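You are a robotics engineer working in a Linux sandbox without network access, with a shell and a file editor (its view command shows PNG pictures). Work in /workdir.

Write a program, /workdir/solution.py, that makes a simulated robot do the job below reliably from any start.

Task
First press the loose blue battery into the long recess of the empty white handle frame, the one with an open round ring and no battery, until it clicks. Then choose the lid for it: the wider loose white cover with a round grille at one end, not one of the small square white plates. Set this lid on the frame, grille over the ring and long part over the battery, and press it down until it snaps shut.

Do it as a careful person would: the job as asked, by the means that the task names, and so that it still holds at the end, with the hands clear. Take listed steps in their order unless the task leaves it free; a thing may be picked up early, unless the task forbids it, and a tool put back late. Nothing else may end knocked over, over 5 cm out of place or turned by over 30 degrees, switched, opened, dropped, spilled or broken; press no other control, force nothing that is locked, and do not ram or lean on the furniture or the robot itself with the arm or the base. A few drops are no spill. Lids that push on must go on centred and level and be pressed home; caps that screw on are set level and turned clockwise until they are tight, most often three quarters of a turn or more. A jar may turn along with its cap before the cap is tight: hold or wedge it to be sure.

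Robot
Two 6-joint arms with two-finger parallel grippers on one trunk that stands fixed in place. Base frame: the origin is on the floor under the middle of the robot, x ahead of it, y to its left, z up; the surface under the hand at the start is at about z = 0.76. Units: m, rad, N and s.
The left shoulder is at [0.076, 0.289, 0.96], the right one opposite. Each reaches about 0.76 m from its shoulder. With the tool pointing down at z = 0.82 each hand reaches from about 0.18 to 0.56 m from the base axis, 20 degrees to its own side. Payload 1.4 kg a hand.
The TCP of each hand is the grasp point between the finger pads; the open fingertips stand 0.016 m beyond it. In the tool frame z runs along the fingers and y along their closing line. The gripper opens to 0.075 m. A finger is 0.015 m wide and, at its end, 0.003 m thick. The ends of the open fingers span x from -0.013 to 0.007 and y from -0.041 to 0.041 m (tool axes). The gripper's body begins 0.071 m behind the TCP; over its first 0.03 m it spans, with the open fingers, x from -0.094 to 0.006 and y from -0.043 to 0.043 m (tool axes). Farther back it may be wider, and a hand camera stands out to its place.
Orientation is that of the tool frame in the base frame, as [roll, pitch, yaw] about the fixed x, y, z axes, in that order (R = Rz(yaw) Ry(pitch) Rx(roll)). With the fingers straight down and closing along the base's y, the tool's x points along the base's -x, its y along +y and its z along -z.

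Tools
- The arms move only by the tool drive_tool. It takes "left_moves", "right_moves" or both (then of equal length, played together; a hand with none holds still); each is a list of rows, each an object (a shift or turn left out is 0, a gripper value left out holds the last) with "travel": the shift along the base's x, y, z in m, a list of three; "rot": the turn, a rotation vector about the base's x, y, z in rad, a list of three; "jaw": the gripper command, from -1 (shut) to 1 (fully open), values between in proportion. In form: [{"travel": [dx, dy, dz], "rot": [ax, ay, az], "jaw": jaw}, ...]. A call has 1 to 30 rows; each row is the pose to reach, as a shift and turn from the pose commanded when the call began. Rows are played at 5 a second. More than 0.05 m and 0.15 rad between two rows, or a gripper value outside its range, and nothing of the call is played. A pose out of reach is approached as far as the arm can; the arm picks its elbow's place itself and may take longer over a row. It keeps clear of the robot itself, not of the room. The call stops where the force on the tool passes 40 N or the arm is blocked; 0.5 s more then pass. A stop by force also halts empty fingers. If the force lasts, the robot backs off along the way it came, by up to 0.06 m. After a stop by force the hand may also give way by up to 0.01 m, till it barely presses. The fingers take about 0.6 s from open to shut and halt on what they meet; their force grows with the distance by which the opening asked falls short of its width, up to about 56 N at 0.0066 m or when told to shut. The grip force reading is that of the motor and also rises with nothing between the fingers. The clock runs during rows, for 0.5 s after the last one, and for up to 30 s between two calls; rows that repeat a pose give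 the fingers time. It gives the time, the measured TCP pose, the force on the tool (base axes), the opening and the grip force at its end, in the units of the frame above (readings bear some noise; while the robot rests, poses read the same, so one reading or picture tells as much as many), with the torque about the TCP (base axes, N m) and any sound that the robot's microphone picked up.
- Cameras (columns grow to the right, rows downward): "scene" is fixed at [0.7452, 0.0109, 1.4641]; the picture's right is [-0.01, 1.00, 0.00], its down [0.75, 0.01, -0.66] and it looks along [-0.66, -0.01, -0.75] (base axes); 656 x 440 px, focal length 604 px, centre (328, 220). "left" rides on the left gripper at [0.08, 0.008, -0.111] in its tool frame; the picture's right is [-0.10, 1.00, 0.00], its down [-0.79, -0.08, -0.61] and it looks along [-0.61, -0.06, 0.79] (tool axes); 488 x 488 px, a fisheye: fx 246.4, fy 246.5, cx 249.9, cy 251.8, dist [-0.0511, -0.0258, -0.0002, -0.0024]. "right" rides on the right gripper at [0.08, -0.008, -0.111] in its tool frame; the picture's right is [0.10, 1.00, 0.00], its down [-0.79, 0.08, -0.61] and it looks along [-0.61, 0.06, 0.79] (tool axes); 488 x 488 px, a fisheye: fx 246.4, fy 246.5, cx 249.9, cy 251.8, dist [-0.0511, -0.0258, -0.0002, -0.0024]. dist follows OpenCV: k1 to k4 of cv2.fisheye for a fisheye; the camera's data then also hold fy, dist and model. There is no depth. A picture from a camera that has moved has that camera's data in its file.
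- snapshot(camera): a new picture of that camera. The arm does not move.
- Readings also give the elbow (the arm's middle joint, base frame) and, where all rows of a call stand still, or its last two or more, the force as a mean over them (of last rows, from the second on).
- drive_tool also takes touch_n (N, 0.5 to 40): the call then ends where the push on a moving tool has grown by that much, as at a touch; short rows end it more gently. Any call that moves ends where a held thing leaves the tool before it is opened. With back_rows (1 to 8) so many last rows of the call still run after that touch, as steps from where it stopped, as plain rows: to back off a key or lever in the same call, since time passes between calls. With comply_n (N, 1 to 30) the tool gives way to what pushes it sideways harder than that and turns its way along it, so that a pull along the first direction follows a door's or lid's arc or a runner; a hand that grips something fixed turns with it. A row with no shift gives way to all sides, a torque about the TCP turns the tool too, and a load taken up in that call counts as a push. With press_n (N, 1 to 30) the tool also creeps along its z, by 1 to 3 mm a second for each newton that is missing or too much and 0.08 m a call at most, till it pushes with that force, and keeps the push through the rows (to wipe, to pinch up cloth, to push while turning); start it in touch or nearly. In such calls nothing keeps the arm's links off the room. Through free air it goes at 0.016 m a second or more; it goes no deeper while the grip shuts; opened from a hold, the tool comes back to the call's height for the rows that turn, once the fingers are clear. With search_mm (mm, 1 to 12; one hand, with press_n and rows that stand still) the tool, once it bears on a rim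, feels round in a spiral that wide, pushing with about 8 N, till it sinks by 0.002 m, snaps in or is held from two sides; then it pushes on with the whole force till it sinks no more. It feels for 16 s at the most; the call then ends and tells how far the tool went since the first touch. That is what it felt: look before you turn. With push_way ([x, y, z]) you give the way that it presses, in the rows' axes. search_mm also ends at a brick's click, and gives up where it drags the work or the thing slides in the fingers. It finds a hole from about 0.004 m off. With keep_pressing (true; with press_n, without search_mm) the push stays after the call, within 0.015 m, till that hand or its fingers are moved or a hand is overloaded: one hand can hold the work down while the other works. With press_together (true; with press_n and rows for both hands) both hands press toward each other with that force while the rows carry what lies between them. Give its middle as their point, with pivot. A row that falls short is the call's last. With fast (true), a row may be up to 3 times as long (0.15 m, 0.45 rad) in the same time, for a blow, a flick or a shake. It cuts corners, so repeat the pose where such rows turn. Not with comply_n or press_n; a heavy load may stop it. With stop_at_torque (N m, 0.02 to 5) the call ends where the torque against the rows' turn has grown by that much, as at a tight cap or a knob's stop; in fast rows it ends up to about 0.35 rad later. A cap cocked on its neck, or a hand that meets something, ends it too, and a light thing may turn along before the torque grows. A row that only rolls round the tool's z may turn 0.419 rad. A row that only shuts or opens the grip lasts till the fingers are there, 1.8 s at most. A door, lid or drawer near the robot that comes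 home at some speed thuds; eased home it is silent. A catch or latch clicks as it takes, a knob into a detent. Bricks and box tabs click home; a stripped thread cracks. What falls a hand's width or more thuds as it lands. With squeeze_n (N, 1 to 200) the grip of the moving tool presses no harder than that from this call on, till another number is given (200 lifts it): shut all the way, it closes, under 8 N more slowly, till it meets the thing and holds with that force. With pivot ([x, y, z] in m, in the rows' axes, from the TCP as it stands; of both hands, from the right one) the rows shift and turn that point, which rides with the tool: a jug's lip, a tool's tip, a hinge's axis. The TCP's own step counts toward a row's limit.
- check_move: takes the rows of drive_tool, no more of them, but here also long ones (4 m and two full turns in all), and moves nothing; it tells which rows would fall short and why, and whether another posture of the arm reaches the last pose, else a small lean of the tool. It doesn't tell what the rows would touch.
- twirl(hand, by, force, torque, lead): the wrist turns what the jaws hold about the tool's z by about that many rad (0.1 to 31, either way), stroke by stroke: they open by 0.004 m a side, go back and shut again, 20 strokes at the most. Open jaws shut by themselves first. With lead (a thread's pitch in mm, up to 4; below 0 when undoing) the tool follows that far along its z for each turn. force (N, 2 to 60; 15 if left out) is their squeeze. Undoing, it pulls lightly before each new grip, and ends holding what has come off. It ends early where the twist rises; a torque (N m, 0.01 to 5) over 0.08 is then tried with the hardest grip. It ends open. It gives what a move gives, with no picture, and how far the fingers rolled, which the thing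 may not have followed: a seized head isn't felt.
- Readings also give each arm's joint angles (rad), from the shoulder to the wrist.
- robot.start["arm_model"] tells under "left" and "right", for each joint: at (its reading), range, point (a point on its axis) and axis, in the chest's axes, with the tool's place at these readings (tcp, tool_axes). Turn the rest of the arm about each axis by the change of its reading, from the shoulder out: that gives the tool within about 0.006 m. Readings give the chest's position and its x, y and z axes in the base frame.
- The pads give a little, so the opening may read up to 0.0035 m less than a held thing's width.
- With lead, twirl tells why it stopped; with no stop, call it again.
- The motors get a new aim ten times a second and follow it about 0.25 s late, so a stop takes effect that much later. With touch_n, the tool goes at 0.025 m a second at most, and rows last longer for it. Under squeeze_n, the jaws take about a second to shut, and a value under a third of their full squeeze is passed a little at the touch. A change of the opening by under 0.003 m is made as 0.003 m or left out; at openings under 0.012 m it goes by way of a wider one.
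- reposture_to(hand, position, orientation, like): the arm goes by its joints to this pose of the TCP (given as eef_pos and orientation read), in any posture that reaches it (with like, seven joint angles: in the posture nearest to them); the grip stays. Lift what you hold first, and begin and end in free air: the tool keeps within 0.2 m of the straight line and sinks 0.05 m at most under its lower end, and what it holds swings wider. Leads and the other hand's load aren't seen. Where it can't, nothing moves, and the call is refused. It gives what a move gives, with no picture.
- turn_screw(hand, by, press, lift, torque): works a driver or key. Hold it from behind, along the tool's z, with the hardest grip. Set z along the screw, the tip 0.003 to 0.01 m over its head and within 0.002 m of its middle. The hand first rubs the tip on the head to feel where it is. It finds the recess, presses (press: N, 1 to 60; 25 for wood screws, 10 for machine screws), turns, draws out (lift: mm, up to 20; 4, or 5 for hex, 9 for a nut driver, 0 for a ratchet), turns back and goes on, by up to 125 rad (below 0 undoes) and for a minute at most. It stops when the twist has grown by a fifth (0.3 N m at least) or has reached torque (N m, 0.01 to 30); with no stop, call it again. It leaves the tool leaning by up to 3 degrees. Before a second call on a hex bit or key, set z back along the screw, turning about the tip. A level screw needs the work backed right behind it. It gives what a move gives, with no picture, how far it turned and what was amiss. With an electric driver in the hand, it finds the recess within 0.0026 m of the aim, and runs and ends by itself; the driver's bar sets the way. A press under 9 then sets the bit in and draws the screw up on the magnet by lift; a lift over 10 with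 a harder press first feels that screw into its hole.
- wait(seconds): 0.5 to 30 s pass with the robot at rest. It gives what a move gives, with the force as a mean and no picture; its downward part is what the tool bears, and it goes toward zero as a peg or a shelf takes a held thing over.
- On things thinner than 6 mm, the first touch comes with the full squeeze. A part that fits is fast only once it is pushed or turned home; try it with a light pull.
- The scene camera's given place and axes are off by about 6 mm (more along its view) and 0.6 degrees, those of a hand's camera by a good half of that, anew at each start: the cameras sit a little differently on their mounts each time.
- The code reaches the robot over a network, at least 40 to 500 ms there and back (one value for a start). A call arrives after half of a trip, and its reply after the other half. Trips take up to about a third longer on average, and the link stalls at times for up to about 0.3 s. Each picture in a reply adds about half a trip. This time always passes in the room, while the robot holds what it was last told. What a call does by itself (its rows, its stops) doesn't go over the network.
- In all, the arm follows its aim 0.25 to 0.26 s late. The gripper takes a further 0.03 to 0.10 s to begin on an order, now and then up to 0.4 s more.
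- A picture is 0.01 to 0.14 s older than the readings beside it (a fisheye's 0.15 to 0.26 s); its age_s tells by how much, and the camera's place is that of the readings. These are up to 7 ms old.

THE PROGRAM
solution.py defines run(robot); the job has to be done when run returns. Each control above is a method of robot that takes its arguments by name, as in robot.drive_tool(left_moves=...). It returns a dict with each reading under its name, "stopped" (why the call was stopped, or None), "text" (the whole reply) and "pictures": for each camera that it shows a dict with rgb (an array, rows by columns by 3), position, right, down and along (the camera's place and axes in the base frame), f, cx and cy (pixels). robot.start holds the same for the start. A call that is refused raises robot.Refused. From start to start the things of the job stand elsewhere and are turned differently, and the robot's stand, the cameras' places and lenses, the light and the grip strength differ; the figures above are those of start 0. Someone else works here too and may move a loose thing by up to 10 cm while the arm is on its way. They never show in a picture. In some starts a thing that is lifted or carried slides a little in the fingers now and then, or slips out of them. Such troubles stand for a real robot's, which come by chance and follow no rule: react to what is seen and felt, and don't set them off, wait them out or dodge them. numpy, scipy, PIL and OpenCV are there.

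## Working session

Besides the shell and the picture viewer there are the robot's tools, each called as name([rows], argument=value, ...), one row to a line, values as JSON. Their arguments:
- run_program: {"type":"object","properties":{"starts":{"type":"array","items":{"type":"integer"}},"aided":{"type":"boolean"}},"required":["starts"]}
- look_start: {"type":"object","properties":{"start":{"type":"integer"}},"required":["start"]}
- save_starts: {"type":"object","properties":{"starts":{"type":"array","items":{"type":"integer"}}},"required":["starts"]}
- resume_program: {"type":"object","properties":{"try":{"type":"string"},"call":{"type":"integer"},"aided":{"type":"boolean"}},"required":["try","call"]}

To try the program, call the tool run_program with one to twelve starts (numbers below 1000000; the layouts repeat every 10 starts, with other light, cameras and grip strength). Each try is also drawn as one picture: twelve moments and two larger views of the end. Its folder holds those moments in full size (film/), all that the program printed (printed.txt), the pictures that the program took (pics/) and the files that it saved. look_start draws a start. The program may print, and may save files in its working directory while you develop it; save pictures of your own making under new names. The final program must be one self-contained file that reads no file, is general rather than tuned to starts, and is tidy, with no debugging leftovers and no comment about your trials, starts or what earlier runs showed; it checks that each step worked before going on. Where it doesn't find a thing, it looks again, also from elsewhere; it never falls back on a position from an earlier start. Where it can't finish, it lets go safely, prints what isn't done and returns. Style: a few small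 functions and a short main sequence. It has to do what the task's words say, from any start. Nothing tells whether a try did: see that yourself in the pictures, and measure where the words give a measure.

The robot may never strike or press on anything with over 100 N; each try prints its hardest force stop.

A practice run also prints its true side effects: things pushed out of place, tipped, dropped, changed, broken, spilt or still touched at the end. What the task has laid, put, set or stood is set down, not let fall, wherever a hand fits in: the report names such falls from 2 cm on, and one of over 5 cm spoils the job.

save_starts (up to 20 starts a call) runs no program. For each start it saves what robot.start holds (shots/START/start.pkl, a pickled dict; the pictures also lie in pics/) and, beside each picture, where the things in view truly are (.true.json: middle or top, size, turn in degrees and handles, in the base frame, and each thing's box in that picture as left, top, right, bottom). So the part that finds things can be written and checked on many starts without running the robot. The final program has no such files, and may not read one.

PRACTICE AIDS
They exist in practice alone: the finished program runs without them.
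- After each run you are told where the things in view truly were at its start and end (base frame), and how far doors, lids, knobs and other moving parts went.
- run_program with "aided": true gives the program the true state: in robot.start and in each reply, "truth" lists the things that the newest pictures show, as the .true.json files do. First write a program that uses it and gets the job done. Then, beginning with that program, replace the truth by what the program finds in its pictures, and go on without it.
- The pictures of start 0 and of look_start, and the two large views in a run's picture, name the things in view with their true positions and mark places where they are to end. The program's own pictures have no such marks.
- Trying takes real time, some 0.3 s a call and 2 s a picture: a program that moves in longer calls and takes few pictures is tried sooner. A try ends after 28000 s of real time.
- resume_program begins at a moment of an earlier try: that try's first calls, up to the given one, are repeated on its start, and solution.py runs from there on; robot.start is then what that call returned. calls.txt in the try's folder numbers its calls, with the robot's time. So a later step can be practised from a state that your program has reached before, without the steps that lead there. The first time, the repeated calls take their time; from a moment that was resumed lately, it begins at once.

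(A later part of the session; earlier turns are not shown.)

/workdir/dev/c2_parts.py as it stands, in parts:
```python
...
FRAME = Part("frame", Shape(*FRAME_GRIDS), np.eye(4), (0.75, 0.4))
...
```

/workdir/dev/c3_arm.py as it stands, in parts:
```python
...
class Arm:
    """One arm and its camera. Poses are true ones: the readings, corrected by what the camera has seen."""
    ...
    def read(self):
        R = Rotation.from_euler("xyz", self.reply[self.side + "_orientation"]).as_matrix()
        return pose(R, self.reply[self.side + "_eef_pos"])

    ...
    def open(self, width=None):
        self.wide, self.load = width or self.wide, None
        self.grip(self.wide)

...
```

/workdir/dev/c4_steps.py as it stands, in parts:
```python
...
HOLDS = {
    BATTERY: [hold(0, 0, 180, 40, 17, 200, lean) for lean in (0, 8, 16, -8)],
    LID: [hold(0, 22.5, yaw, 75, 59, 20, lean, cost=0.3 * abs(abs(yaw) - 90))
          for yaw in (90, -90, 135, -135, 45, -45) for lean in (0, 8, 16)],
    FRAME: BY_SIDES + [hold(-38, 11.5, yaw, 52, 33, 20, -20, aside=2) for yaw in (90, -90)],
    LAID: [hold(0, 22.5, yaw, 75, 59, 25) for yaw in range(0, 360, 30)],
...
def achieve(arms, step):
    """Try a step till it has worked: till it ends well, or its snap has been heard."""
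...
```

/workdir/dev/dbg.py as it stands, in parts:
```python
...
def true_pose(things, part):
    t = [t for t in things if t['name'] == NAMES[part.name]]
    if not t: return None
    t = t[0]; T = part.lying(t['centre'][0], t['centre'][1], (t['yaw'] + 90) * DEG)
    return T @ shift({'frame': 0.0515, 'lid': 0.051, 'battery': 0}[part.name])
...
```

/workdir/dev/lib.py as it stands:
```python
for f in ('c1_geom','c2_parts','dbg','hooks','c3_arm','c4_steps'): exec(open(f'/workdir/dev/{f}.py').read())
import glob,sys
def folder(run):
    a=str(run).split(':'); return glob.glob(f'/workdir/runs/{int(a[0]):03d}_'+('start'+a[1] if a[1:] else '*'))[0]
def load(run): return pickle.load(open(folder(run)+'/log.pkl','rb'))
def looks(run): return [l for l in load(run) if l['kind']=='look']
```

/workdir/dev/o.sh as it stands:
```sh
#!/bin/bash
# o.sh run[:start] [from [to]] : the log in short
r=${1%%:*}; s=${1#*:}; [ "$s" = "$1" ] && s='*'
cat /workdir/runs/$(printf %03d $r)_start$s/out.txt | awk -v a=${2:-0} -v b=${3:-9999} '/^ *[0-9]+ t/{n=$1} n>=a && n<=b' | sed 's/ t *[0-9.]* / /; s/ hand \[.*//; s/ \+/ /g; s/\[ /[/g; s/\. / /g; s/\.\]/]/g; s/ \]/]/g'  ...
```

```bash
cd /workdir; W=120 dev/o.sh 70:61 | sed 's/ off\[[^]]*\]//' | grep -B24 -A12 "doesn't fit" | cut -c1-120; echo ======; W=120 dev/o.sh 70:64 | sed 's/ off\[[^]]*\]//' | sed -n '/Bump lid/,$p' | grep -v "^ see\|^ rel" | cut -c1-110 | head -150
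```

```text
156 r p[284 9 834] F[3 5 -2] w54.7 F[294 -7] -177 r[-58 -9.7 66] y-5 t18 z17 
157 r p[259 -8 833] F[1 4 -2] w58.9 F[294 -7] -177 r[-33.3 3.1 67] y-1 t19 z17 
 see frame l0.94 l0.97 l0.96 f0.87 #44 fix [0.0 -0.0 -0.4 mm | -0.0 -0.0 -0.0 deg] moved [0.2 1.6] -0.1
 rel [11.1 3.7 40.8 mm | 2.6 18.2 -0.4 deg]
159 r p[260 -7 826] F[2 3 -1] w58.9 F[294 -7] -177 r[-31.5 -0 58] y0 t18 z11 
 see frame l0.92 l1.01 l0.99 f0.83 #45 fix [0.0 -0.0 0.0 mm | -0.0 -0.0 -0.0 deg] moved [1.5 -0.9] -0.5
 rel [12.3 0.2 33.1 mm | 0.5 17.7 0.4 deg]
161 r p[262 -8 818] F[-1 0 2] w58.9 F[294 -7] -177 r[-34.4 2.1 51] y-1 t18 z4 
 see frame l0.90 l0.99 l0.94 f0.92 #46 fix [0.0 0.0 0.0 mm | 0.0 -0.0 0.0 deg] moved [-1 -0.3] -0.1
 rel [8.9 1.0 25.4 mm | 0.7 17.8 -0.2 deg]
163 r p[260 -7 812] F[0 0 1] w58.9 F[294 -7] -177 r[-34.4 2.1 45] y0 t18 z-3 
164 r p[271 -7 810] F[-2 -3 0] w58.9 F[294 -7] -177 r[-43.4 1.6 43] y0 t18 z-4 
165 r p[277 -8 810] F[-2 -3 -0] w58.9 F[298 -8] -175 r[-44.4 1.4 43] y-2 t17 z-4 
166 r p[280 -8 807] F[-3 -3 1] w58.9 F[297 -8] -175 r[-47.3 2.6 35] y-3 t11 z-5 
167 r p[285 -8 806] F[-2 -2 2] w58.9 F[298 -8] -175 r[-49.3 1.8 29] y-3 t6 z-3 
168 r p[287 -8 806] F[-3 -4 2] w58.9 F[299 -8] -175 r[-49.3 1.8 28] y-3 t3 z0 
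169 r p[286 -7 804] F[-3 -3 1] w74.9 F[299 -8] -175 r[-49.3 1.8 27] y-3 t3 z-2 
170 r p[284 -11 848] F[-2 -2 -2] w74.9 F[299 -8] -175 r[-49.3 1.8 27] y-3 t3 z-2 
171 r p[270 -362 947] F[0 0 -1] w74.9 F[299 -8] -175 r[-49.3 1.8 27] y-3 t3 z-2 
 plan left cost -24 [-112.0 -0.0 19.5 mm | 0.0 0.0 180.0 deg]
173 r p[270 -362 948] F[-0 -0 -2] w74.9 F[299 -8] -175 r[-49.3 1.8 27] y-3 t3 z-2 
174 l p[270 361 950] F[-2 -0 -1] w59.7 F[299 -8] -175 r[-49.3 1.8 27] y-3 t3 z-2 
175 l p[396 1 850] F[-5 6 -1] w59.7 F[299 -8] -175 r[-49.3 1.8 27] y-3 t3 z-2
 see covered frame c0.76 #47 fix [4.2 -0.2 7.3 mm | -0.6 -8.5 -0.0 deg] moved [14.9 9.2] -2.1
Trouble: what the left hand sees doesn't fit its readings.
177 l p[396 1 850] F[-5 5 0] w59.7 F[299 -8] -175 r[-49.3 1.8 27] y-3 t3 z-2
178 l p[394 4 892] F[1 1 -3] w59.7 F[299 -8] -175 r[-49.3 1.8 27] y-3 t3 z-2 
179 l p[272 360 950] F[4 -1 1] w59.7 F[299 -8] -175 r[-49.3 1.8 27] y-3 t3 z-2 
182 l p[301 253 893] F[-0 0 2] w59.7 F[299 -8] -175 r[-49.3 1.8 27] y-3 t3 z-2 
184 l p[270 359 950] F[-3 -0 -2] w59.7 F[299 -8] -175 r[-49.3 1.8 27] y-3 t3 z-2 
185 r p[300 -250 894] F[-1 -1 1] w74.9 F[299 -8] -175 r[-49.3 1.8 27] y-3 t3 z-2 
187 r p[269 -360 950] F[-4 1 -1] w74.9 F[299 -8] -175 r[-49.3 1.8 27] y-3 t3 z-2 
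188 l p[298 62 891] F[-3 4 -1] w59.7 F[299 -8] -175 r[-49.3 1.8 27] y-3 t3 z-2 
190 l p[268 359 946] F[-4 -3 -2] w59.7 F[299 -8] -175 r[-49.3 1.8 27] y-3 t3 z-2
191 r p[298 -62 890] F[-2 -3 0] w74.9 F[299 -8] -175 r[-49.3 1.8 27] y-3 t3 z-2
 see lid on the frame #51 fix [1.7 0.7 2.1 mm | 2.3 -5.0 0.1 deg] 
193 r p[268 -359 949] F[-3 2 -3] w74.9 F[299 -8] -175 r[-49.3 1.8 27] y-3 t3 z-2
======
Bump lid [0.045 0.091]
 80 r p[264 -333 950] F[-1 -0 1] w75.0 F[304 18] 179 
 81 r p[381 -108 874] F[-4 -3 -1] w75.0 F[304 18] 179 
 83 r p[377 -108 867] F[-4 -2 0] w75.0 F[304 18] 179 
 84 r p[340 -188 871] F[4 2 -1] w75.0 F[304 18] 179 
 86 r p[330 -185 835] F[1 0 2] w75.0 F[304 18] 179 
 88 r p[330 -182 807] F[-0 0 1] w75.0 F[304 18] 179 
 90 r p[329 -183 806] F[0 -1 -1] w54.6 F[304 18] 179 
Bump frame [0.058 -0.068]
 91 r p[328 -183 841] F[-0 0 -3] w54.5 F[304 18] 179 
 92 r p[341 -6 842] F[-3 -4 0] w54.5 F[304 18] 179 
Trouble: the frame isn't seen.
 94 r p[328 -180 847] F[3 2 -1] w54.5 F[304 18] 179 
 95 r p[330 -179 823] F[0 0 1] w54.5 F[304 18] 179 
 96 r p[329 -183 808] F[-2 0 3] w54.4 F[304 18] 179 
 97 r p[328 -184 806] F[-1 0 3] w74.9 F[304 18] 179 
 98 r p[333 -182 849] F[1 1 -2] w75.0 F[304 18] 179 
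 99 r p[333 -182 849] F[-1 0 -1] w75.0 F[304 18] 179 
100 r p[338 -179 894] F[0 -0 -1] w75.0 F[304 18] 179 
101 r p[270 -360 946] F[0 0 -2] w75.0 F[304 18] 179 
 find frame [(0.42, 0.44), (0.98, 0.56), (0.48, 0.22)] [0.299 0.021]
 find lid [(0.96, 0.78), (0.7, 0.05), (0.24, 0.42)] [0.331 -0.197]
 plan right cost -22 [-0.0 1.7 34.9 mm | -6.3 -6.3 -89.8 deg]
105 r p[281 -363 947] F[0 -0 -2] w75.0 F[304 18] 179 
106 r p[336 -201 876] F[2 -1 1] w75.0 F[304 18] 179 
108 r p[328 -180 835] F[-3 -1 0] w75.0 F[304 18] 179 
110 r p[327 -180 807] F[-0 -0 1] w75.0 F[304 18] 179 
112 r p[328 -179 806] F[-1 -1 3] w54.6 F[304 18] 179 
113 r p[328 -180 842] F[-1 0 -2] w54.4 F[304 18] 179 
114 r p[274 56 845] F[0 -1 0] w54.4 F[304 18] 179 r[-20.1 -25.5 77] y-4 t15 z32 
116 r p[292 23 835] F[0 2 -1] w58.9 F[304 18] 179 r[-36.6 3.3 68] y-1 t18 z19 
118 r p[289 24 829] F[1 2 0] w58.9 F[304 18] 179 r[-34.6 3.3 62] y-1 t18 z14 
120 r p[289 22 821] F[0 3 -0] w58.9 F[304 18] 179 r[-33.6 3.3 54] y-1 t18 z7 
122 r p[287 21 811] F[-1 -2 1] w58.9 F[304 17] 180 r[-32.5 4 44] y-2 t18 z-3 
123 r p[298 22 811] F[-1 -2 -0] w58.9 F[304 16] 180 r[-42.5 3 44] y-2 t17 z-3 
124 r p[305 24 810] F[-3 -3 1] w58.9 F[310 17] 179 r[-43.5 1.1 43] y-1 t17 z-4 
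125 r p[307 24 808] F[-2 -3 1] w58.9 F[309 17] 179 r[-46.5 1.1 36] y-1 t12 z-4 
126 r p[310 24 807] F[-3 -1 1] w58.9 F[310 17] 179 r[-48.5 1.1 29] y-1 t6 z-3 
127 r p[311 24 808] F[-3 -3 2] w58.9 F[310 17] 179 r[-49.5 2 28] y-1 t3 z-1 
128 r p[311 24 807] F[-3 -2 2] w74.9 F[310 17] 179 r[-49.5 2 27] y-1 t3 z-2 
129 r p[308 15 852] F[1 0 -2] w74.9 F[310 17] 179 r[-49.5 2 27] y-1 t3 z-2 
130 r p[268 -358 950] F[-3 2 -1] w74.9 F[310 17] 179 r[-49.5 2 27] y-1 t3 z-2 
 plan left cost -22 [-110.3 -0.0 19.4 mm | 12.6 -0.0 179.6 deg]
132 r p[268 -359 950] F[-3 1 -1] w74.9 F[310 17] 179 r[-49.5 2 27] y-1 t3 z-2 
133 l p[268 360 950] F[2 -0 0] w60.2 F[310 17] 179 r[-49.5 2 27] y-1 t3 z-2 
134 l p[421 34 848] F[-6 5 -0] w60.2 F[310 17] 179 r[-49.5 2 27] y-1 t3 z-2
136 l p[410 17 808] F[0 1 2] w60.2 F[310 17] 179 r[-49.5 2 27] y-1 t3 z-2
138 l p[411 15 779] F[1 -1 2] w60.2 F[310 17] 179 r[-49.5 2 27] y-1 t3 z-2
140 l p[411 16 777] F[0 0 2] w33.4 F[310 17] 178 r[-49.5 0.1 28] y0 t3 z0
141 l p[398 20 812] F[0 0 -0] w0.0 ['stopped in row 5 (left hand): the held thing left the tool F[307 21] 
Trouble: the left arm was stopped: stopped in row 5 (left hand): the held thing left the tool; the commanded p
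143 l p[397 19 813] F[-0 1 1] w60.2 F[307 21] 178 r[-50.5 0 24] y0 t0 z-1
144 l p[390 24 855] F[-0 0 -2] w60.2 F[307 21] 178 r[-50.5 0 24] y0 t0 z-1
145 l p[272 361 950] F[1 -1 0] w60.2 F[307 21] 178 r[-50.5 0 24] y0 t0 z-1 
 find lid on the frame [(0.99, 0.82), (0.31, 0.52), (0.98, 0.81)] [0.309 0.022]
 plan right cost -25 [0.0 -0.0 35.0 mm | 0.0 0.0 150.0 deg]
Bump lid on the frame [0.073 -0.08]
149 r p[276 -359 949] F[-1 0 0] w74.9 F[307 21] 178 r[-50.5 0 24] y0 t0 z-1 
150 r p[379 -60 880] F[-4 -2 -0] w74.9 F[307 21] 178 r[-50.5 0 24] y0 t0 z-1 
152 r p[372 -58 893] F[-4 -2 -1] w74.9 F[307 21] 178 r[-50.5 0 24] y0 t0 z-1
153 r p[291 29 880] F[-2 -2 -0] w74.9 F[307 21] 178 r[-50.5 0 24] y0 t0 z-1
155 r p[298 34 839] F[-0 -3 1] w74.9 F[307 21] 178 r[-50.5 0 24] y0 t0 z-1
157 r p[298 34 811] F[-1 -0 1] w74.9 F[307 21] 178 r[-50.5 0 24] y0 t0 z-1
159 r p[298 34 811] F[1 0 3] w58.8 F[307 21] 178 r[-50.5 0 24] y0 t0 z0
160 r p[324 -178 847] F[4 1 -1] w58.8 F[306 20] 178 
161 r p[327 -178 824] F[-0 0 0] w58.8 F[306 20] 178 
162 r p[325 -180 814] F[-1 1 8] w58.8 F[306 20] 178 
163 r p[326 -180 805] F[1 0 2] w74.8 F[306 20] 178 
164 r p[329 -180 849] F[0 -0 -1] w74.8 F[306 20] 178 
165 r p[268 -357 947] F[1 -0 -2] w74.8 F[306 20] 178 
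 find frame [(0.96, 0.56), (0.42, 0.44), (0.48, 0.23)] [0.301 0.022]
 find lid [(0.94, 0.78), (0.72, 0.05), (0.27, 0.23)] [0.334 -0.2]
 plan right cost -21 [-0.0 0.0 35.0 mm | 0.0 0.0 -90.0 deg]
168 r p[268 -358 947] F[-1 0 -2] w74.8 F[306 20] 178 
169 r p[334 -202 875] F[-1 -1 -0] w74.8 F[306 20] 178 
171 r p[330 -179 835] F[1 -0 1] w74.8 F[306 20] 178 
173 r p[330 -181 807] F[-1 0 1] w74.8 F[306 20] 178 
175 r p[331 -182 807] F[3 2 1] w54.5 F[306 20] 178 
176 r p[330 -182 842] F[-1 0 -3] w54.4 F[306 20] 178 
177 r p[278 63 841] F[-2 -5 1] w54.4 F[306 20] 178 r[-22.5 -29 70] y-2 t14 z26 
179 r p[291 27 835] F[0 -0 -2] w58.8 F[306 20] 178 r[-35.6 2.6 67] y1 t15 z23 
181 r p[287 25 829] F[2 4 -2] w58.9 F[306 20] 178 r[-33.7 4.6 63] y1 t16 z17 
183 r p[287 25 822] F[0 1 1] w58.9 F[306 20] 178 r[-31.7 4.7 56] y1 t16 z10 
185 r p[285 22 814] F[1 3 -1] w58.9 F[306 19] 179 r[-29.6 5.4 48] y1 t16 z2 
186 r p[294 22 813] F[-2 -3 0] w58.9 F[306 16] 180 r[-38.5 3 47] y0 t16 z1 
187 r p[302 22 814] F[-3 -3 1] w58.9 F[306 16] 180 r[-46.5 3 48] y0 t16 z2 
188 r p[304 23 811] F[-3 -4 1] w58.9 F[306 16] 180 r[-48.5 3 39] y0 t10 z1 
189 r p[307 24 808] F[-4 -3 1] w58.9 F[306 16] 180 r[-49.5 3 31] y-1 t4 z1 
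190 r p[307 25 809] F[-3 -4 -0] w58.9 F[306 16] 180 r[-49.5 2 29] y-1 t2 z3 
191 r p[307 24 809] F[-4 -4 1] w74.9 F[306 16] 180 r[-49.5 2 28] y-1 t5 z-1 
192 r p[305 21 855] F[1 0 -2] w74.9 F[306 16] 180 r[-49.5 2 28] y-1 t5 z-1 
193 r p[269 -357 950] F[-3 1 -2] w74.9 F[306 16] 180 r[-49.5 2 28] y-1 t5 z-1 
 plan left cost -19 [-108.6 -0.0 19.0 mm | 25.1 -0.0 178.2 deg]
195 r p[269 -357 950] F[-3 1 -2] w74.9 F[306 16] 180 r[-49.5 2 28] y-1 t5 z-1 
196 l p[269 358 958] F[1 0 0] w60.2 F[306 16] 180 r[-49.5 2 28] y-1 t5 z-1 
197 l p[414 36 846] F[-4 3 0] w60.2 F[306 16] 180 r[-49.5 2 28] y-1 t5 z-1
199 l p[403 19 807] F[1 0 1] w60.2 F[306 16] 180 r[-49.5 2 28] y-1 t5 z-1
201 l p[405 16 779] F[-2 1 1] w60.2 F[306 16] 180 r[-49.5 2 28] y-1 t5 z-1
203 l p[406 16 779] F[-1 4 1] w33.4 F[307 17] 178 r[-49.6 2.1 28] y0 t5 z-1
204 l p[398 21 814] F[-0 -1 0] w0.0 ['stopped in row 6 (left hand): the held thing left the tool F[302 26]
Trouble: the left arm was stopped: stopped in row 6 (left hand): the held thing left the tool; the commanded p
206 l p[397 21 814] F[0 -1 -1] w59.9 F[302 26] 177 r[-48.6 1.2 27] y-1 t3 z-2
207 l p[383 28 855] F[0 1 -2] w59.9 F[302 26] 177 r[-48.6 1.2 27] y-1 t3 z-2
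208 l p[269 361 947] F[-1 -2 -2] w59.9 F[302 26] 177 r[-48.6 1.2 27] y-1 t3 z-2 
 find lid on the frame [(0.99, 0.8), (0.31, 0.51), (0.26, 0.28)] [0.303 0.026]
 plan right cost -25 [0.0 -0.0 35.0 mm | 0.0 0.0 180.0 deg]
212 r p[276 -361 953] F[1 -0 0] w74.9 F[302 26] 177 r[-48.6 1.2 27] y-1 t3 z-2 
213 r p[302 27 878] F[-3 -4 -0] w74.9 F[302 26] 177 r[-48.6 1.2 27] y-1 t3 z-2 
215 r p[293 36 840] F[1 0 1] w74.9 F[302 26] 177 r[-48.6 1.2 27] y-1 t3 z-2
217 r p[296 38 811] F[-2 -3 0] w74.9 F[302 26] 177 r[-48.6 1.2 27] y-1 t3 z-2
219 r p[297 38 812] F[-3 -2 1] w59.2 F[302 26] 177 r[-49.6 1.1 28] y-1 t3 z0
220 r p[324 -179 847] F[4 2 -1] w58.9 F[302 26] 177 
221 r p[326 -178 825] F[-0 0 1] w58.9 F[302 26] 177 
222 r p[324 -179 813] F[-2 -1 8] w58.9 F[302 26] 177 
223 r p[323 -181 807] F[-2 -0 3] w74.9 F[302 26] 177 
224 r p[326 -181 854] F[-0 -0 -1] w74.9 F[302 26] 177 
225 r p[266 -358 945] F[-1 0 -2] w74.9 F[302 26] 177 
 find frame [(0.93, 0.55), (0.41, 0.43), (0.47, 0.23)] [0.297 0.028]
 find lid [(0.94, 0.77), (0.7, 0.04), (0.26, 0.42)] [0.327 -0.193]
 plan right cost -19 [-0.0 3.4 34.5 mm | -12.6 -12.6 -89.4 deg]
228 r p[267 -358 945] F[-1 0 -2] w74.9 F[302 26] 177 
229 r p[328 -197 873] F[-1 -2 0] w74.9 F[302 26] 177 
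231 r p[325 -172 834] F[-2 0 1] w74.9 F[302 26] 177 
233 r p[327 -174 806] F[-0 2 2] w74.9 F[302 26] 177 
235 r p[329 -175 805] F[-2 0 2] w54.6 F[302 26] 177 
236 r p[328 -174 839] F[0 0 -3] w54.4 F[302 26] 177 
237 r p[274 61 853] F[-0 -2 -1] w54.4 F[302 26] 177 r[-17.3 -21.2 85] y-1 t14 z42 
239 r p[291 35 833] F[2 4 -1] w54.4 F[302 26] 177 r[-32.5 -0 65] y1 t15 z20 
241 r p[286 34 826] F[0 -1 1] w54.4 F[302 26] 177 r[-29.6 3.1 59] y0 t15 z13 
243 r p[284 33 818] F[1 0 1] w54.4 F[302 26] 177 r[-27.6 3.3 50] y1 t16 z5 
245 r p[285 34 811] F[-1 -0 2] w54.4 F[302 26] 177 r[-27.6 2.3 44] y0 t16 z-2 
246 r p[295 33 809] F[-2 -2 -0] w58.8 F[302 26] 177 r[-40.6 2.6 43] y1 t16 z-3 
247 r p[301 33 809] F[-3 -2 2] w58.8 F[304 23] 179 r[-44.5 2.1 43] y-2 t16 z-3 
248 r p[304 35 807] F[-2 -1 2] w58.8 F[304 25] 178 r[-47.5 1.1 35] y-1 t10 z-3 
249 r p[307 35 806] F[-3 -2 2] w58.8 F[305 25] 178 r[-49.6 2.1 28] y-1 t4 z-2 
250 r p[308 35 808] F[-4 -2 2] w58.8 F[305 24] 178 r[-50.5 1 29] y-1 t2 z1 
251 r p[308 34 806] F[-3 -2 2] w74.6 F[305 25] 178 r[-49.6 2.1 28] y-1 t4 z-1 
252 r p[305 18 850] F[1 3 -2] w74.8 F[305 25] 178 r[-49.5 1.1 27] y-1 t3 z-2 
253 r p[268 -356 950] F[-3 1 -2] w74.8 F[305 25] 178 r[-49.5 1.1 27] y-1 t3 z-2 
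 plan left cost -18 [-110.3 -0.0 19.4 mm | 12.6 -0.0 179.6 deg]
255 r p[268 -356 949] F[-5 2 -2] w74.8 F[305 25] 178 r[-49.5 1.1 27] y-1 t3 z-2 
256 l p[272 358 957] F[1 0 -1] w59.9 F[305 25] 178 r[-49.5 1.1 27] y-1 t3 z-2 
257 l p[419 42 847] F[-3 2 0] w59.9 F[305 25] 178 r[-49.5 1.1 27] y-1 t3 z-2
259 l p[402 24 804] F[4 -3 -0] w59.9 F[305 25] 178 r[-49.5 1.1 27] y-1 t3 z-2
261 l p[407 21 779] F[2 1 0] w59.9 F[305 25] 178 r[-49.5 1.1 27] y-1 t3 z-2
263 l p[407 21 778] F[1 -2 2] w33.4 F[305 25] 177 r[-49.5 0.1 28] y0 t3 z-1
264 l p[400 25 816] F[3 -1 -0] w33.0 F[306 -5] -167 r[-39.7 -10.9 49] y-18 t45 z-6
265 r p[338 -12 859] F[5 1 1] w74.8 F[306 -5] -167 r[-39.7 -10.9 49] y-18 t46 z-6
 side c0.15 #64 [-15.9 -0.8 -27.1 mm | 2.7 3.6 0.7 deg]
Trouble: the lid isn't seen on the frame.
```

```bash
cd /workdir; cat > dev/t34.py <<'E'
exec(open('/workdir/dev/lib.py').read())
for pat in sys.argv[1:]:
  for d in sorted(glob.glob('/workdir/runs/'+pat)):
    try: L=[l for l in pickle.load(open(d+'/log.pkl','rb')) if l['kind']=='drive']
    except Exception: continue
    out=[]
    for i,l in enumerate(L[:-1]):
        r=l['reply']; s=l['side']
        if l['jaw'].get('jaw')==-1 and l['options'].get('squeeze_n')==200 and s=='left' and 0.030<r['left_grip_width']<0.037 and r['left_eef_pos'][2]<0.8:
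            n=L[i+1]['reply']; F=true_pose(r.get('truth') or [],FRAME)
            t=[t for t in n.get('truth') or [] if t['name']=='handle frame']
            out.append('[f%.0f w%.1f>%.1f %s]'%(r['left_finger_force'],r['left_grip_width']*1e3,n['left_grip_width']*1e3,'z%.0f t%.0f'%(t[0]['centre'][2]*1e3,t[0]['tilt']) if t else ''))
    txt=open(d+'/out.txt').read()
    print(d[-11:],' '.join(out),'slips',txt.count('held thing left')//2)
E
python3 dev/t34.py '05[5-9]*' '06*' '07*'
```

```text
055_start12 [f55 w33.5>33.5 z814 t43] [f54 w33.5>33.5 z810 t42] [f56 w33.2>33.2 z810 t42] [f55 w33.2>33.2 z812 t43] slips 0
055_start16 [f58 w33.2>33.2 z807 t43] [f58 w33.2>33.2 z807 t43] slips 0
055_start18 [f60 w33.2>33.2 z804 t43] [f60 w33.2>33.2 z807 t43] [f59 w33.2>33.2 z803 t43] slips 0
055_start19 [f55 w33.3>33.3 z802 t43] [f55 w33.3>33.3 z805 t44] slips 0
055_start23 [f51 w33.3>33.3 z812 t44] slips 0
055_start27 [f53 w33.3>33.3 z805 t44] slips 0
056_start12  slips 0
057_start12  slips 0
058_start16 [f58 w33.5>33.5 z805 t43] slips 0
059_start18 [f60 w33.2>33.2 z800 t42] [f60 w33.2>33.0 z771 t1] [f60 w33.4>33.4 z805 t41] slips 0
059_start19 [f55 w33.3>33.3 z806 t43] slips 0
059_start20 [f56 w33.2>33.2 z804 t44] slips 0
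059_start24 [f50 w33.3>33.3 z806 t43] slips 0
059_start25 [f54 w33.5>33.5 z806 t43] slips 0
059_start32 [f55 w33.3>33.3 z810 t43] slips 0
060_start18 [f60 w33.4>33.0 z771 t0] [f60 w33.0>33.0 z801 t44] slips 0
060_start22 [f55 w33.2>33.2 z808 t43] slips 0
060_start23 [f52 w33.3>33.3 z814 t44] slips 0
060_start31 [f59 w33.4>33.4 z806 t44] slips 0
060_start36 [f58 w33.3>33.3 z801 t43] [f58 w33.3>33.3 z808 t43] [f58 w33.3>0.0 z771 t0] [f58 w33.2>33.2 z805 t42] slips 3
060_start37 [f52 w33.3>33.3 z802 t44] slips 0
060_start39 [f55 w33.3>33.3 z806 t43] slips 0
/060_start4 [f50 w33.3>33.3 z808 t44] slips 0
061_start36 [f58 w33.3>33.3 z806 t43] slips 0
062_start36  slips 0
063_start36 [f58 w33.3>33.3 z803 t43] slips 0
064_start40 [f56 w33.4>33.1 z771 t0] [f56 w33.4>33.4 z801 t45] slips 1
064_start41 [f59 w33.3>33.3 z809 t44] slips 0
064_start42  slips 0
064_start43 [f50 w33.3>33.3 z811 t44] slips 0
064_start44 [f50 w33.3>33.3 z806 t44] slips 0
064_start45 [f54 w33.3>33.3 z806 t43] slips 0
064_start46 [f58 w33.2>33.2 z805 t43] slips 0
064_start47 [f53 w33.4>33.1 z800 t43] slips 0
065_start41 [f58 w33.3>33.3 z808 t45] slips 0
065_start42  slips 0
065_start48 [f60 w33.5>33.5 z802 t43] slips 0
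065_start49 [f55 w33.1>33.1 z806 t43] slips 0
065_start50 [f56 w33.3>33.3 z804 t44] slips 0
065_start51 [f59 w33.3>0.0 z771 t0] [f59 w33.2>33.2 z803 t44] slips 2
066_start42  slips 0
067_start42 [f55 w33.3>33.3 z808 t42] slips 1
067_start48 [f60 w33.2>33.2 z805 t43] slips 0
067_start52 [f55 w33.4>33.4 z809 t43] slips 0
067_start53 [f50 w33.7>33.3 z814 t46] slips 1
067_start54 [f50 w33.5>33.2 z771 t0] [f50 w33.2>33.2 z807 t44] slips 0
067_start55 [f54 w33.3>33.3 z809 t43] slips 1
068_start56 [f58 w33.2>33.2 z806 t44] slips 0
068_start57 [f53 w33.4>33.4 z803 t44] slips 0
068_start58 [f60 w32.8>32.8 z771 t0] [f60 w33.1>33.1 z805 t44] slips 0
068_start59 [f55 w33.3>33.3 z805 t43] slips 0
068_start60 [f56 w32.6>39.6 z771 t0] [f56 w33.3>33.3 z803 t44] slips 2
068_start61  slips 0
069_start60  slips 0
070_start61 [f59 w33.4>33.4 z806 t44] slips 0
070_start62 [f55 w33.3>33.3 z811 t43] slips 0
070_start63 [f51 w33.3>33.3 z809 t43] slips 0
070_start64 [f50 w33.4>0.0 z771 t0] [f50 w33.4>0.0 z771 t0] [f50 w33.4>33.0 z771 t0] [f50 w33.4>33.4 z804 t44] slips 2
```

```bash
cd /workdir; cat > dev/c0_head.py <<'E'
"""Press the battery into the handle frame, then lay the lid on the frame and press it shut.

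Parts are found by fitting models of their outlines to the pictures. Each sighting also corrects the arm's readings.
"""
E
cat > dev/c5_run.py <<'E'


def run(robot):
    for part in HOLDS:
        part.at = part.home = None
    arms = [Arm(robot, "left"), Arm(robot, "right")]
    steps = [(prepare, "calibrating the cameras"), (survey, "finding the frame"), (fit_battery, "pressing the battery in"),
             (fit_lid, "closing the lid"), (put_back, "putting the frame back")]
    for i, (step, _) in enumerate(steps):
        if not achieve(arms, step):
            print("Not done:", ", ".join(name for _, name in steps[i:]) + ".")
            return
    print("Done: the battery has clicked in and the lid has snapped shut.")
E
cat > dev/final.sh <<'E'
#!/bin/bash
cd /workdir/dev; cat c0_head.py c1_geom.py c2_parts.py c3_arm.py c4_steps.py c5_run.py | grep -v '# DEV' | python3 -c "
import sys,re
s=sys.stdin.read()
print(re.sub(r'\n{4,}','\n\n\n',s).rstrip())" > ../solution.py
python3 -m py_compile ../solution.py; wc ../solution.py
E
bash dev/final.sh; grep -n "note(\|shares()\|fmt(\|\.log\|print(" solution.py; awk 'length>125' solution.py
```

```text
  986  5851 43721 ../solution.py
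969:            print(f"Trouble: {trouble}.")
984:            print("Not done:", ", ".join(name for _, name in steps[i:]) + ".")
986:    print("Done: the battery has clicked in and the lid has snapped shut.")
            aims += [pose(self.forward(q + change * s)[0][:3, :3], A[:3, 3] + (B - A)[:3, 3] * s) for s in np.arange(1, n + 1) / n]
```

run_program(starts=[100,101,102,103,104,105,106,107,108,109], aided=false)

```text
start 100: the program ran to its end; ended at 283 s after 154 calls; force stops 0; side effects: none; picture: runs/071_start100/film.png
truly, at the start (base frame, m): handle frame middle [0.338, -0.043, 0.771], turned -103.0 degrees; rear shell middle [0.387, -0.2, 0.779], turned 90.0 degrees; battery cell middle [0.335, 0.17, 0.769], turned 90.0 degrees; motor plug middle [0.535, -0.379, 0.763], turned -130.0 degrees; screw tray middle [0.619, 0.028, 0.773], turned 94.0 degrees; screw tray middle [0.638, 0.115, 0.773], turned 96.0 degrees; motor lead middle [0.555, -0.392, 0.775]; vane wheel middle [0.438, 0.47, 0.783], turned to 0.0 degrees (shut 0.0, open 360.0); driver bit middle [0.623, 0.315, 0.778], turned to 0.0 degrees (shut 0.0, open 360.0); fan rotor middle [0.588, -0.422, 0.793], turned to 0.0 degrees (shut 0.0, open 360.0); motor housing middle [0.588, -0.422, 0.773], turned -135.0 degrees
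truly, at the end (base frame, m): handle frame middle [0.343, -0.038, 0.771], turned -101.0 degrees; vane wheel middle [0.438, 0.47, 0.783], turned to 0.0 degrees (shut 0.0, open 360.0); motor plug middle [0.535, -0.379, 0.763], turned -130.0 degrees; motor lead middle [0.555, -0.392, 0.775]; air speed tester middle [0.497, 0.508, 0.778], turned 90.0 degrees; fan rotor middle [0.588, -0.422, 0.793], turned to 0.0 degrees (shut 0.0, open 360.0); motor housing middle [0.588, -0.422, 0.773], turned -135.0 degrees; fan button middle [0.354, -0.058, 0.769], slid to -0.0 (shut 0.0, open 0.001); rear shell middle [0.344, -0.038, 0.784], turned -101.0 degrees; driver bit middle [0.623, 0.315, 0.778], turned to 0.0 degrees (shut 0.0, open 360.0); cooling plate lead middle [0.637, -0.43, 0.764]; cooling plate middle [0.669, -0.451, 0.762], turned 82.0 degrees
truly, parts that move: vane wheel turns from 0 (shut) to 360 (open) degrees: 0 at the start, 0 to 0 on the way, 0 at the end; driver bit turns from 0 (shut) to 360 (open) degrees: 0 at the start, 0 to 0 on the way, 0 at the end; fan rotor turns from 0 (shut) to 360 (open) degrees: 0 at the start, 0 to 0 on the way, 0 at the end; fan rotor turns from 0 (shut) to 360 (open) degrees: 0 at the start, 0 to 0 on the way, 0 at the end; fan rotor turns from 0 (shut) to 360 (open) degrees: 0 at the start, 0 to 0 on the way, 0 at the end; driver lever turns from 0 (shut) to 7 (open) degrees: -0 at the start, -0 to -0 on the way, -0 at the end; fan button slides from 0 (shut) to 1 (open) mm: -0 at the start, -0 to -0 on the way, -0 at the end
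Done: the battery has clicked in and the lid has snapped shut.

start 101: the program ran to its end; ended at 365 s after 225 calls; force stops 0; side effects: none; picture: runs/071_start101/film.png
truly, at the start (base frame, m): handle frame middle [0.275, 0.013, 0.771], turned -50.0 degrees; battery cell middle [0.385, 0.17, 0.769], turned 90.0 degrees; rear shell middle [0.437, -0.2, 0.779], turned 90.0 degrees; screw tray middle [0.669, 0.028, 0.773], turned 94.0 degrees; screw tray middle [0.688, 0.115, 0.773], turned 96.0 degrees; vane wheel middle [0.488, 0.47, 0.783], turned to 0.0 degrees (shut 0.0, open 360.0); driver bit middle [0.673, 0.315, 0.778], turned to 0.0 degrees (shut 0.0, open 360.0)
truly, at the end (base frame, m): handle frame middle [0.273, 0.032, 0.771], turned -52.0 degrees; vane wheel middle [0.488, 0.47, 0.783], turned to 0.0 degrees (shut 0.0, open 360.0); rear shell middle [0.274, 0.033, 0.784], turned -52.0 degrees; air speed tester middle [0.547, 0.508, 0.778], turned 90.0 degrees; fan rotor middle [0.638, -0.422, 0.793], turned to 0.0 degrees (shut 0.0, open 360.0); cell charger plug middle [0.488, 0.66, 0.83], turned 90.0 degrees; motor housing middle [0.638, -0.422, 0.773], turned -135.0 degrees
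truly, parts that move: vane wheel turns from 0 (shut) to 360 (open) degrees: 0 at the start, 0 to 0 on the way, 0 at the end; driver bit turns from 0 (shut) to 360 (open) degrees: 0 at the start, 0 to 0 on the way, 0 at the end; fan rotor turns from 0 (shut) to 360 (open) degrees: 0 at the start, 0 to 0 on the way, 0 at the end; fan rotor turns from 0 (shut) to 360 (open) degrees: 0 at the start, 0 to 0 on the way, 0 at the end; fan rotor turns from 0 (shut) to 360 (open) degrees: 0 at the start, 0 to 0 on the way, 0 at the end; fan button slides from 0 (shut) to 1 (open) mm: -0 at the start, -0 to -0 on the way, -0 at the end
Trouble: the frame has been moved.
Done: the battery has clicked in and the lid has snapped shut.

start 102: the program ran to its end; ended at 281 s after 164 calls; force stops 0; side effects: none; picture: runs/071_start102/film.png
truly, at the start (base frame, m): handle frame middle [0.217, -0.07, 0.771], turned 9.0 degrees; rear shell middle [0.387, -0.15, 0.779], turned 90.0 degrees; battery cell middle [0.335, 0.22, 0.769], turned 90.0 degrees; screw tray middle [0.619, 0.078, 0.773], turned 94.0 degrees; screw tray middle [0.638, 0.165, 0.773], turned 96.0 degrees; fan rotor middle [0.588, -0.372, 0.793], turned to 0.0 degrees (shut 0.0, open 360.0); motor housing middle [0.588, -0.372, 0.773], turned -135.0 degrees; driver bit middle [0.623, 0.365, 0.778], turned to 0.0 degrees (shut 0.0, open 360.0)
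truly, at the end (base frame, m): handle frame middle [0.211, -0.066, 0.771], turned 12.0 degrees; vane wheel middle [0.438, 0.52, 0.783], turned to 0.0 degrees (shut 0.0, open 360.0); air speed tester middle [0.496, 0.558, 0.778], turned 90.0 degrees; rear shell middle [0.211, -0.065, 0.784], turned 12.0 degrees; fan rotor middle [0.588, -0.372, 0.793], turned to 0.0 degrees (shut 0.0, open 360.0); motor housing middle [0.588, -0.372, 0.773], turned -135.0 degrees; driver bit middle [0.623, 0.365, 0.778], turned to 0.0 degrees (shut 0.0, open 360.0)
truly, parts that move: fan rotor turns from 0 (shut) to 360 (open) degrees: 0 at the start, 0 to 0 on the way, 0 at the end; driver bit turns from 0 (shut) to 360 (open) degrees: 0 at the start, 0 to 0 on the way, 0 at the end; vane wheel turns from 0 (shut) to 360 (open) degrees: 0 at the start, 0 to 0 on the way, 0 at the end; fan rotor turns from 0 (shut) to 360 (open) degrees: 0 at the start, 0 to 0 on the way, 0 at the end; fan rotor turns from 0 (shut) to 360 (open) degrees: 0 at the start, 0 to 0 on the way, 0 at the end; driver lever turns from 0 (shut) to 7 (open) degrees: -0 at the start, -0 to -0 on the way, -0 at the end; fan button slides from 0 (shut) to 1 (open) mm: -0 at the start, -0 to -0 on the way, -0 at the end
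Done: the battery has clicked in and the lid has snapped shut.

start 103: the program ran to its end; ended at 244 s after 128 calls; force stops 0; side effects: none; picture: runs/071_start103/film.png
truly, at the start (base frame, m): handle frame middle [0.369, 0.003, 0.771], turned 90.0 degrees; rear shell middle [0.387, -0.2, 0.779], turned 90.0 degrees; battery cell middle [0.335, 0.17, 0.769], turned 90.0 degrees; screw tray middle [0.638, 0.115, 0.773], turned 96.0 degrees; vane wheel middle [0.438, 0.47, 0.783], turned to 0.0 degrees (shut 0.0, open 360.0); driver bit middle [0.623, 0.315, 0.778], turned to 0.0 degrees (shut 0.0, open 360.0); screw tray middle [0.619, 0.028, 0.773], turned 94.0 degrees; air speed tester middle [0.497, 0.508, 0.778], turned 90.0 degrees; fan rotor middle [0.588, -0.422, 0.793], turned to 0.0 degrees (shut 0.0, open 360.0); driver lever middle [0.719, 0.347, 0.802], turned to -0.0 degrees (shut 0.0, open 7.0); motor housing middle [0.588, -0.422, 0.773], turned -135.0 degrees
truly, at the end (base frame, m): handle frame middle [0.371, 0.005, 0.771], turned 89.0 degrees; vane wheel middle [0.438, 0.47, 0.783], turned to 0.0 degrees (shut 0.0, open 360.0); air speed tester middle [0.497, 0.508, 0.778], turned 90.0 degrees; fan rotor middle [0.588, -0.422, 0.793], turned to 0.0 degrees (shut 0.0, open 360.0); cell charger plug middle [0.438, 0.66, 0.83], turned 90.0 degrees; motor housing middle [0.588, -0.422, 0.773], turned -135.0 degrees; driver bit middle [0.623, 0.315, 0.778], turned to 0.0 degrees (shut 0.0, open 360.0); rear shell middle [0.369, 0.005, 0.784], turned 89.0 degrees; cell charger cord middle [0.484, 0.7, 0.769]; cooling plate middle [0.669, -0.451, 0.762], turned 82.0 degrees
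truly, parts that move: vane wheel turns from 0 (shut) to 360 (open) degrees: 0 at the start, 0 to 0 on the way, 0 at the end; driver bit turns from 0 (shut) to 360 (open) degrees: 0 at the start, 0 to 0 on the way, 0 at the end; fan rotor turns from 0 (shut) to 360 (open) degrees: 0 at the start, 0 to 0 on the way, 0 at the end; driver lever turns from 0 (shut) to 7 (open) degrees: -0 at the start, -0 to -0 on the way, -0 at the end; fan rotor turns from 0 (shut) to 360 (open) degrees: 0 at the start, 0 to 0 on the way, 0 at the end; fan rotor turns from 0 (shut) to 360 (open) degrees: 0 at the start, 0 to 0 on the way, 0 at the end; fan button slides from 0 (shut) to 1 (open) mm: -0 at the start, -0 to -0 on the way, -0 at the end
Done: the battery has clicked in and the lid has snapped shut.

start 104: the program ran to its end; ended at 284 s after 140 calls; force stops 0; side effects: none; picture: runs/071_start104/film.png
truly, at the start (base frame, m): handle frame middle [0.255, 0.049, 0.771], turned 83.0 degrees; rear shell middle [0.387, -0.2, 0.779], turned 90.0 degrees; battery cell middle [0.335, 0.17, 0.769], turned 90.0 degrees; screw tray middle [0.619, 0.028, 0.773], turned 94.0 degrees; vane wheel middle [0.438, 0.47, 0.783], turned to 0.0 degrees (shut 0.0, open 360.0); screw tray middle [0.638, 0.115, 0.773], turned 96.0 degrees; fan rotor middle [0.588, -0.422, 0.793], turned to 0.0 degrees (shut 0.0, open 360.0)
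truly, at the end (base frame, m): handle frame middle [0.261, 0.052, 0.771], turned 83.0 degrees; motor plug middle [0.535, -0.379, 0.763], turned -130.0 degrees; motor lead middle [0.555, -0.392, 0.775]; rear shell middle [0.26, 0.052, 0.784], turned 83.0 degrees; air speed tester middle [0.497, 0.508, 0.778], turned 90.0 degrees; fan rotor middle [0.588, -0.422, 0.793], turned to 0.0 degrees (shut 0.0, open 360.0); motor housing middle [0.588, -0.422, 0.773], turned -135.0 degrees; driver bit middle [0.623, 0.315, 0.778], turned to 0.0 degrees (shut 0.0, open 360.0); cooling plate middle [0.669, -0.451, 0.762], turned 82.0 degrees
truly, parts that move: vane wheel turns from 0 (shut) to 360 (open) degrees: 0 at the start, 0 to 0 on the way, 0 at the end; fan rotor turns from 0 (shut) to 360 (open) degrees: 0 at the start, 0 to 0 on the way, 0 at the end; driver bit turns from 0 (shut) to 360 (open) degrees: 0 at the start, 0 to 0 on the way, 0 at the end; fan button slides from 0 (shut) to 1 (open) mm: -0 at the start, -0 to -0 on the way, -0 at the end; fan rotor turns from 0 (shut) to 360 (open) degrees: 0 at the start, 0 to 0 on the way, 0 at the end; fan rotor turns from 0 (shut) to 360 (open) degrees: 0 at the start, 0 to 0 on the way, 0 at the end; driver lever turns from 0 (shut) to 7 (open) degrees: -0 at the start, -0 to -0 on the way, -0 at the end
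Done: the battery has clicked in and the lid has snapped shut.

start 105: the program ran to its end; ended at 265 s after 141 calls; force stops 0; side effects: none; picture: runs/071_start105/film.png
truly, at the start (base frame, m): handle frame middle [0.333, 0.045, 0.771], turned -13.0 degrees; battery cell middle [0.335, 0.22, 0.769], turned 90.0 degrees; rear shell middle [0.387, -0.15, 0.779], turned 90.0 degrees; screw tray middle [0.619, 0.078, 0.773], turned 94.0 degrees; screw tray middle [0.638, 0.165, 0.773], turned 96.0 degrees; vane wheel middle [0.438, 0.52, 0.783], turned to 0.0 degrees (shut 0.0, open 360.0)
truly, at the end (base frame, m): handle frame middle [0.333, 0.043, 0.771], turned -10.0 degrees; air speed tester middle [0.497, 0.558, 0.778], turned 90.0 degrees; rear shell middle [0.333, 0.045, 0.784], turned -10.0 degrees; fan rotor middle [0.588, -0.372, 0.793], turned to 0.0 degrees (shut 0.0, open 360.0); motor housing middle [0.588, -0.372, 0.773], turned -135.0 degrees; driver bit middle [0.623, 0.365, 0.778], turned to 0.0 degrees (shut 0.0, open 360.0)
truly, parts that move: vane wheel turns from 0 (shut) to 360 (open) degrees: 0 at the start, 0 to 0 on the way, 0 at the end; fan rotor turns from 0 (shut) to 360 (open) degrees: 0 at the start, 0 to 0 on the way, 0 at the end; driver bit turns from 0 (shut) to 360 (open) degrees: 0 at the start, 0 to 0 on the way, 0 at the end; fan rotor turns from 0 (shut) to 360 (open) degrees: 0 at the start, 0 to 0 on the way, 0 at the end; fan rotor turns from 0 (shut) to 360 (open) degrees: 0 at the start, 0 to 0 on the way, 0 at the end; fan button slides from 0 (shut) to 1 (open) mm: -0 at the start, -0 to -0 on the way, -0 at the end
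Done: the battery has clicked in and the lid has snapped shut.

start 106: the program ran to its end; ended at 231 s after 135 calls; force stops 0; side effects: none; picture: runs/071_start106/film.png
truly, at the start (base frame, m): handle frame middle [0.339, -0.023, 0.771], turned -20.0 degrees; rear shell middle [0.437, -0.25, 0.779], turned 90.0 degrees; battery cell middle [0.385, 0.12, 0.769], turned 90.0 degrees; screw tray middle [0.669, -0.022, 0.773], turned 94.0 degrees; fan rotor middle [0.638, -0.472, 0.793], turned to 0.0 degrees (shut 0.0, open 360.0)
truly, at the end (base frame, m): handle frame middle [0.341, -0.023, 0.771], turned -19.0 degrees; cell charger plug middle [0.488, 0.61, 0.83], turned 90.0 degrees; air speed tester middle [0.547, 0.458, 0.778], turned 90.0 degrees; rear shell middle [0.341, -0.022, 0.784], turned -19.0 degrees; cell charger cord middle [0.534, 0.65, 0.769]; fan rotor middle [0.638, -0.472, 0.793], turned to 0.0 degrees (shut 0.0, open 360.0); motor housing middle [0.638, -0.472, 0.773], turned -135.0 degrees
truly, parts that move: fan rotor turns from 0 (shut) to 360 (open) degrees: 0 at the start, 0 to 0 on the way, 0 at the end; vane wheel turns from 0 (shut) to 360 (open) degrees: 0 at the start, 0 to 0 on the way, 0 at the end; driver bit turns from 0 (shut) to 360 (open) degrees: 0 at the start, 0 to 0 on the way, 0 at the end; fan button slides from 0 (shut) to 1 (open) mm: -0 at the start, -0 to -0 on the way, -0 at the end; fan rotor turns from 0 (shut) to 360 (open) degrees: 0 at the start, 0 to 0 on the way, 0 at the end; fan rotor turns from 0 (shut) to 360 (open) degrees: 0 at the start, 0 to 0 on the way, 0 at the end
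Done: the battery has clicked in and the lid has snapped shut.

start 107: the program ran to its end; ended at 354 s after 179 calls; force stops 0; side effects: none; picture: runs/071_start107/film.png
truly, at the start (base frame, m): handle frame middle [0.261, -0.029, 0.771], turned -165.0 degrees; rear shell middle [0.387, -0.25, 0.779], turned 90.0 degrees; battery cell middle [0.335, 0.12, 0.769], turned 90.0 degrees; fan rotor middle [0.588, -0.472, 0.793], turned to 0.0 degrees (shut 0.0, open 360.0); motor housing middle [0.588, -0.472, 0.773], turned -135.0 degrees; screw tray middle [0.619, -0.022, 0.773], turned 94.0 degrees; screw tray middle [0.638, 0.065, 0.773], turned 96.0 degrees; vane wheel middle [0.438, 0.42, 0.783], turned to 0.0 degrees (shut 0.0, open 360.0); fan rotor middle [0.745, -0.173, 0.793], turned to 0.0 degrees (shut 0.0, open 360.0)
truly, at the end (base frame, m): handle frame middle [0.263, -0.025, 0.771], turned -164.0 degrees; vane wheel middle [0.438, 0.42, 0.783], turned to 0.0 degrees (shut 0.0, open 360.0); air speed tester middle [0.497, 0.458, 0.778], turned 90.0 degrees; cell charger plug middle [0.438, 0.61, 0.83], turned 90.0 degrees; rear shell middle [0.263, -0.026, 0.784], turned -164.0 degrees; fan rotor middle [0.588, -0.472, 0.793], turned to 0.0 degrees (shut 0.0, open 360.0); motor housing middle [0.588, -0.472, 0.773], turned -135.0 degrees; driver bit middle [0.623, 0.265, 0.778], turned to 0.0 degrees (shut 0.0, open 360.0); cell charger cord middle [0.484, 0.65, 0.769]
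truly, parts that move: fan rotor turns from 0 (shut) to 360 (open) degrees: 0 at the start, 0 to 0 on the way, 0 at the end; vane wheel turns from 0 (shut) to 360 (open) degrees: 0 at the start, 0 to 0 on the way, 0 at the end; fan rotor turns from 0 (shut) to 360 (open) degrees: 0 at the start, 0 to 0 on the way, 0 at the end; driver bit turns from 0 (shut) to 360 (open) degrees: 0 at the start, 0 to 0 on the way, 0 at the end; fan rotor turns from 0 (shut) to 360 (open) degrees: 0 at the start, 0 to 0 on the way, 0 at the end; driver lever turns from 0 (shut) to 7 (open) degrees: -0 at the start, -0 to -0 on the way, -0 at the end; fan button slides from 0 (shut) to 1 (open) mm: -0 at the start, -0 to -0 on the way, -0 at the end
Trouble: no hand can make the move.
Done: the battery has clicked in and the lid has snapped shut.

start 108: the program ran to its end; ended at 267 s after 143 calls; force stops 0; side effects: none; picture: runs/071_start108/film.png
truly, at the start (base frame, m): handle frame middle [0.363, 0.073, 0.771], turned 64.0 degrees; battery cell middle [0.385, 0.22, 0.769], turned 90.0 degrees; rear shell middle [0.437, -0.15, 0.779], turned 90.0 degrees; vane wheel middle [0.488, 0.52, 0.783], turned to 0.0 degrees (shut 0.0, open 360.0); screw tray middle [0.688, 0.165, 0.773], turned 96.0 degrees; screw tray middle [0.669, 0.078, 0.773], turned 94.0 degrees
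truly, at the end (base frame, m): handle frame middle [0.361, 0.075, 0.771], turned 64.0 degrees; rear shell middle [0.359, 0.075, 0.784], turned 64.0 degrees; fan rotor middle [0.638, -0.372, 0.793], turned to 0.0 degrees (shut 0.0, open 360.0); air speed tester middle [0.547, 0.558, 0.778], turned 90.0 degrees; motor housing middle [0.638, -0.372, 0.773], turned -135.0 degrees; cell charger plug middle [0.488, 0.71, 0.83], turned 90.0 degrees; driver bit middle [0.673, 0.365, 0.778], turned to 0.0 degrees (shut 0.0, open 360.0)
truly, parts that move: vane wheel turns from 0 (shut) to 360 (open) degrees: 0 at the start, 0 to 0 on the way, 0 at the end; fan rotor turns from 0 (shut) to 360 (open) degrees: 0 at the start, 0 to 0 on the way, 0 at the end; fan rotor turns from 0 (shut) to 360 (open) degrees: 0 at the start, 0 to 0 on the way, 0 at the end; fan rotor turns from 0 (shut) to 360 (open) degrees: 0 at the start, 0 to 0 on the way, 0 at the end; driver bit turns from 0 (shut) to 360 (open) degrees: 0 at the start, 0 to 0 on the way, 0 at the end; fan button slides from 0 (shut) to 1 (open) mm: -0 at the start, -0 to -0 on the way, -0 at the end
Done: the battery has clicked in and the lid has snapped shut.

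start 109: the program ran to its end; ended at 290 s after 163 calls; force stops 0; side effects: none; picture: runs/071_start109/film.png
truly, at the start (base frame, m): handle frame middle [0.328, -0.012, 0.771], turned 27.0 degrees; rear shell middle [0.387, -0.2, 0.779], turned 90.0 degrees; battery cell middle [0.335, 0.17, 0.769], turned 90.0 degrees; screw tray middle [0.619, 0.028, 0.773], turned 94.0 degrees; screw tray middle [0.638, 0.115, 0.773], turned 96.0 degrees; fan rotor middle [0.588, -0.422, 0.793], turned to 0.0 degrees (shut 0.0, open 360.0); motor housing middle [0.588, -0.422, 0.773], turned -135.0 degrees; driver bit middle [0.623, 0.315, 0.778], turned to 0.0 degrees (shut 0.0, open 360.0); vane wheel middle [0.438, 0.47, 0.783], turned to 0.0 degrees (shut 0.0, open 360.0); fan rotor middle [0.745, -0.123, 0.793], turned to 0.0 degrees (shut 0.0, open 360.0); motor housing middle [0.745, -0.123, 0.773], turned 142.0 degrees
truly, at the end (base frame, m): handle frame middle [0.325, -0.012, 0.771], turned 28.0 degrees; motor plug middle [0.535, -0.379, 0.763], turned -130.0 degrees; motor lead middle [0.555, -0.392, 0.775]; air speed tester middle [0.497, 0.508, 0.778], turned 90.0 degrees; fan rotor middle [0.588, -0.422, 0.793], turned to 0.0 degrees (shut 0.0, open 360.0); motor housing middle [0.588, -0.422, 0.773], turned -135.0 degrees; rear shell middle [0.325, -0.01, 0.784], turned 28.0 degrees; driver bit middle [0.623, 0.315, 0.778], turned to 0.0 degrees (shut 0.0, open 360.0); cell charger cord middle [0.484, 0.7, 0.769]
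truly, parts that move: fan rotor turns from 0 (shut) to 360 (open) degrees: 0 at the start, 0 to 0 on the way, 0 at the end; driver bit turns from 0 (shut) to 360 (open) degrees: 0 at the start, 0 to 0 on the way, 0 at the end; vane wheel turns from 0 (shut) to 360 (open) degrees: 0 at the start, 0 to 0 on the way, 0 at the end; fan rotor turns from 0 (shut) to 360 (open) degrees: 0 at the start, 0 to 0 on the way, 0 at the end; fan rotor turns from 0 (shut) to 360 (open) degrees: 0 at the start, 0 to 0 on the way, 0 at the end; fan button slides from 0 (shut) to 1 (open) mm: -0 at the start, -0 to -0 on the way, -0 at the end
Trouble: the left arm was stopped: stopped in row 13 (left hand): the held thing left the tool; the commanded pose is now the measured one.
Done: the battery has clicked in and the lid has snapped shut.
```

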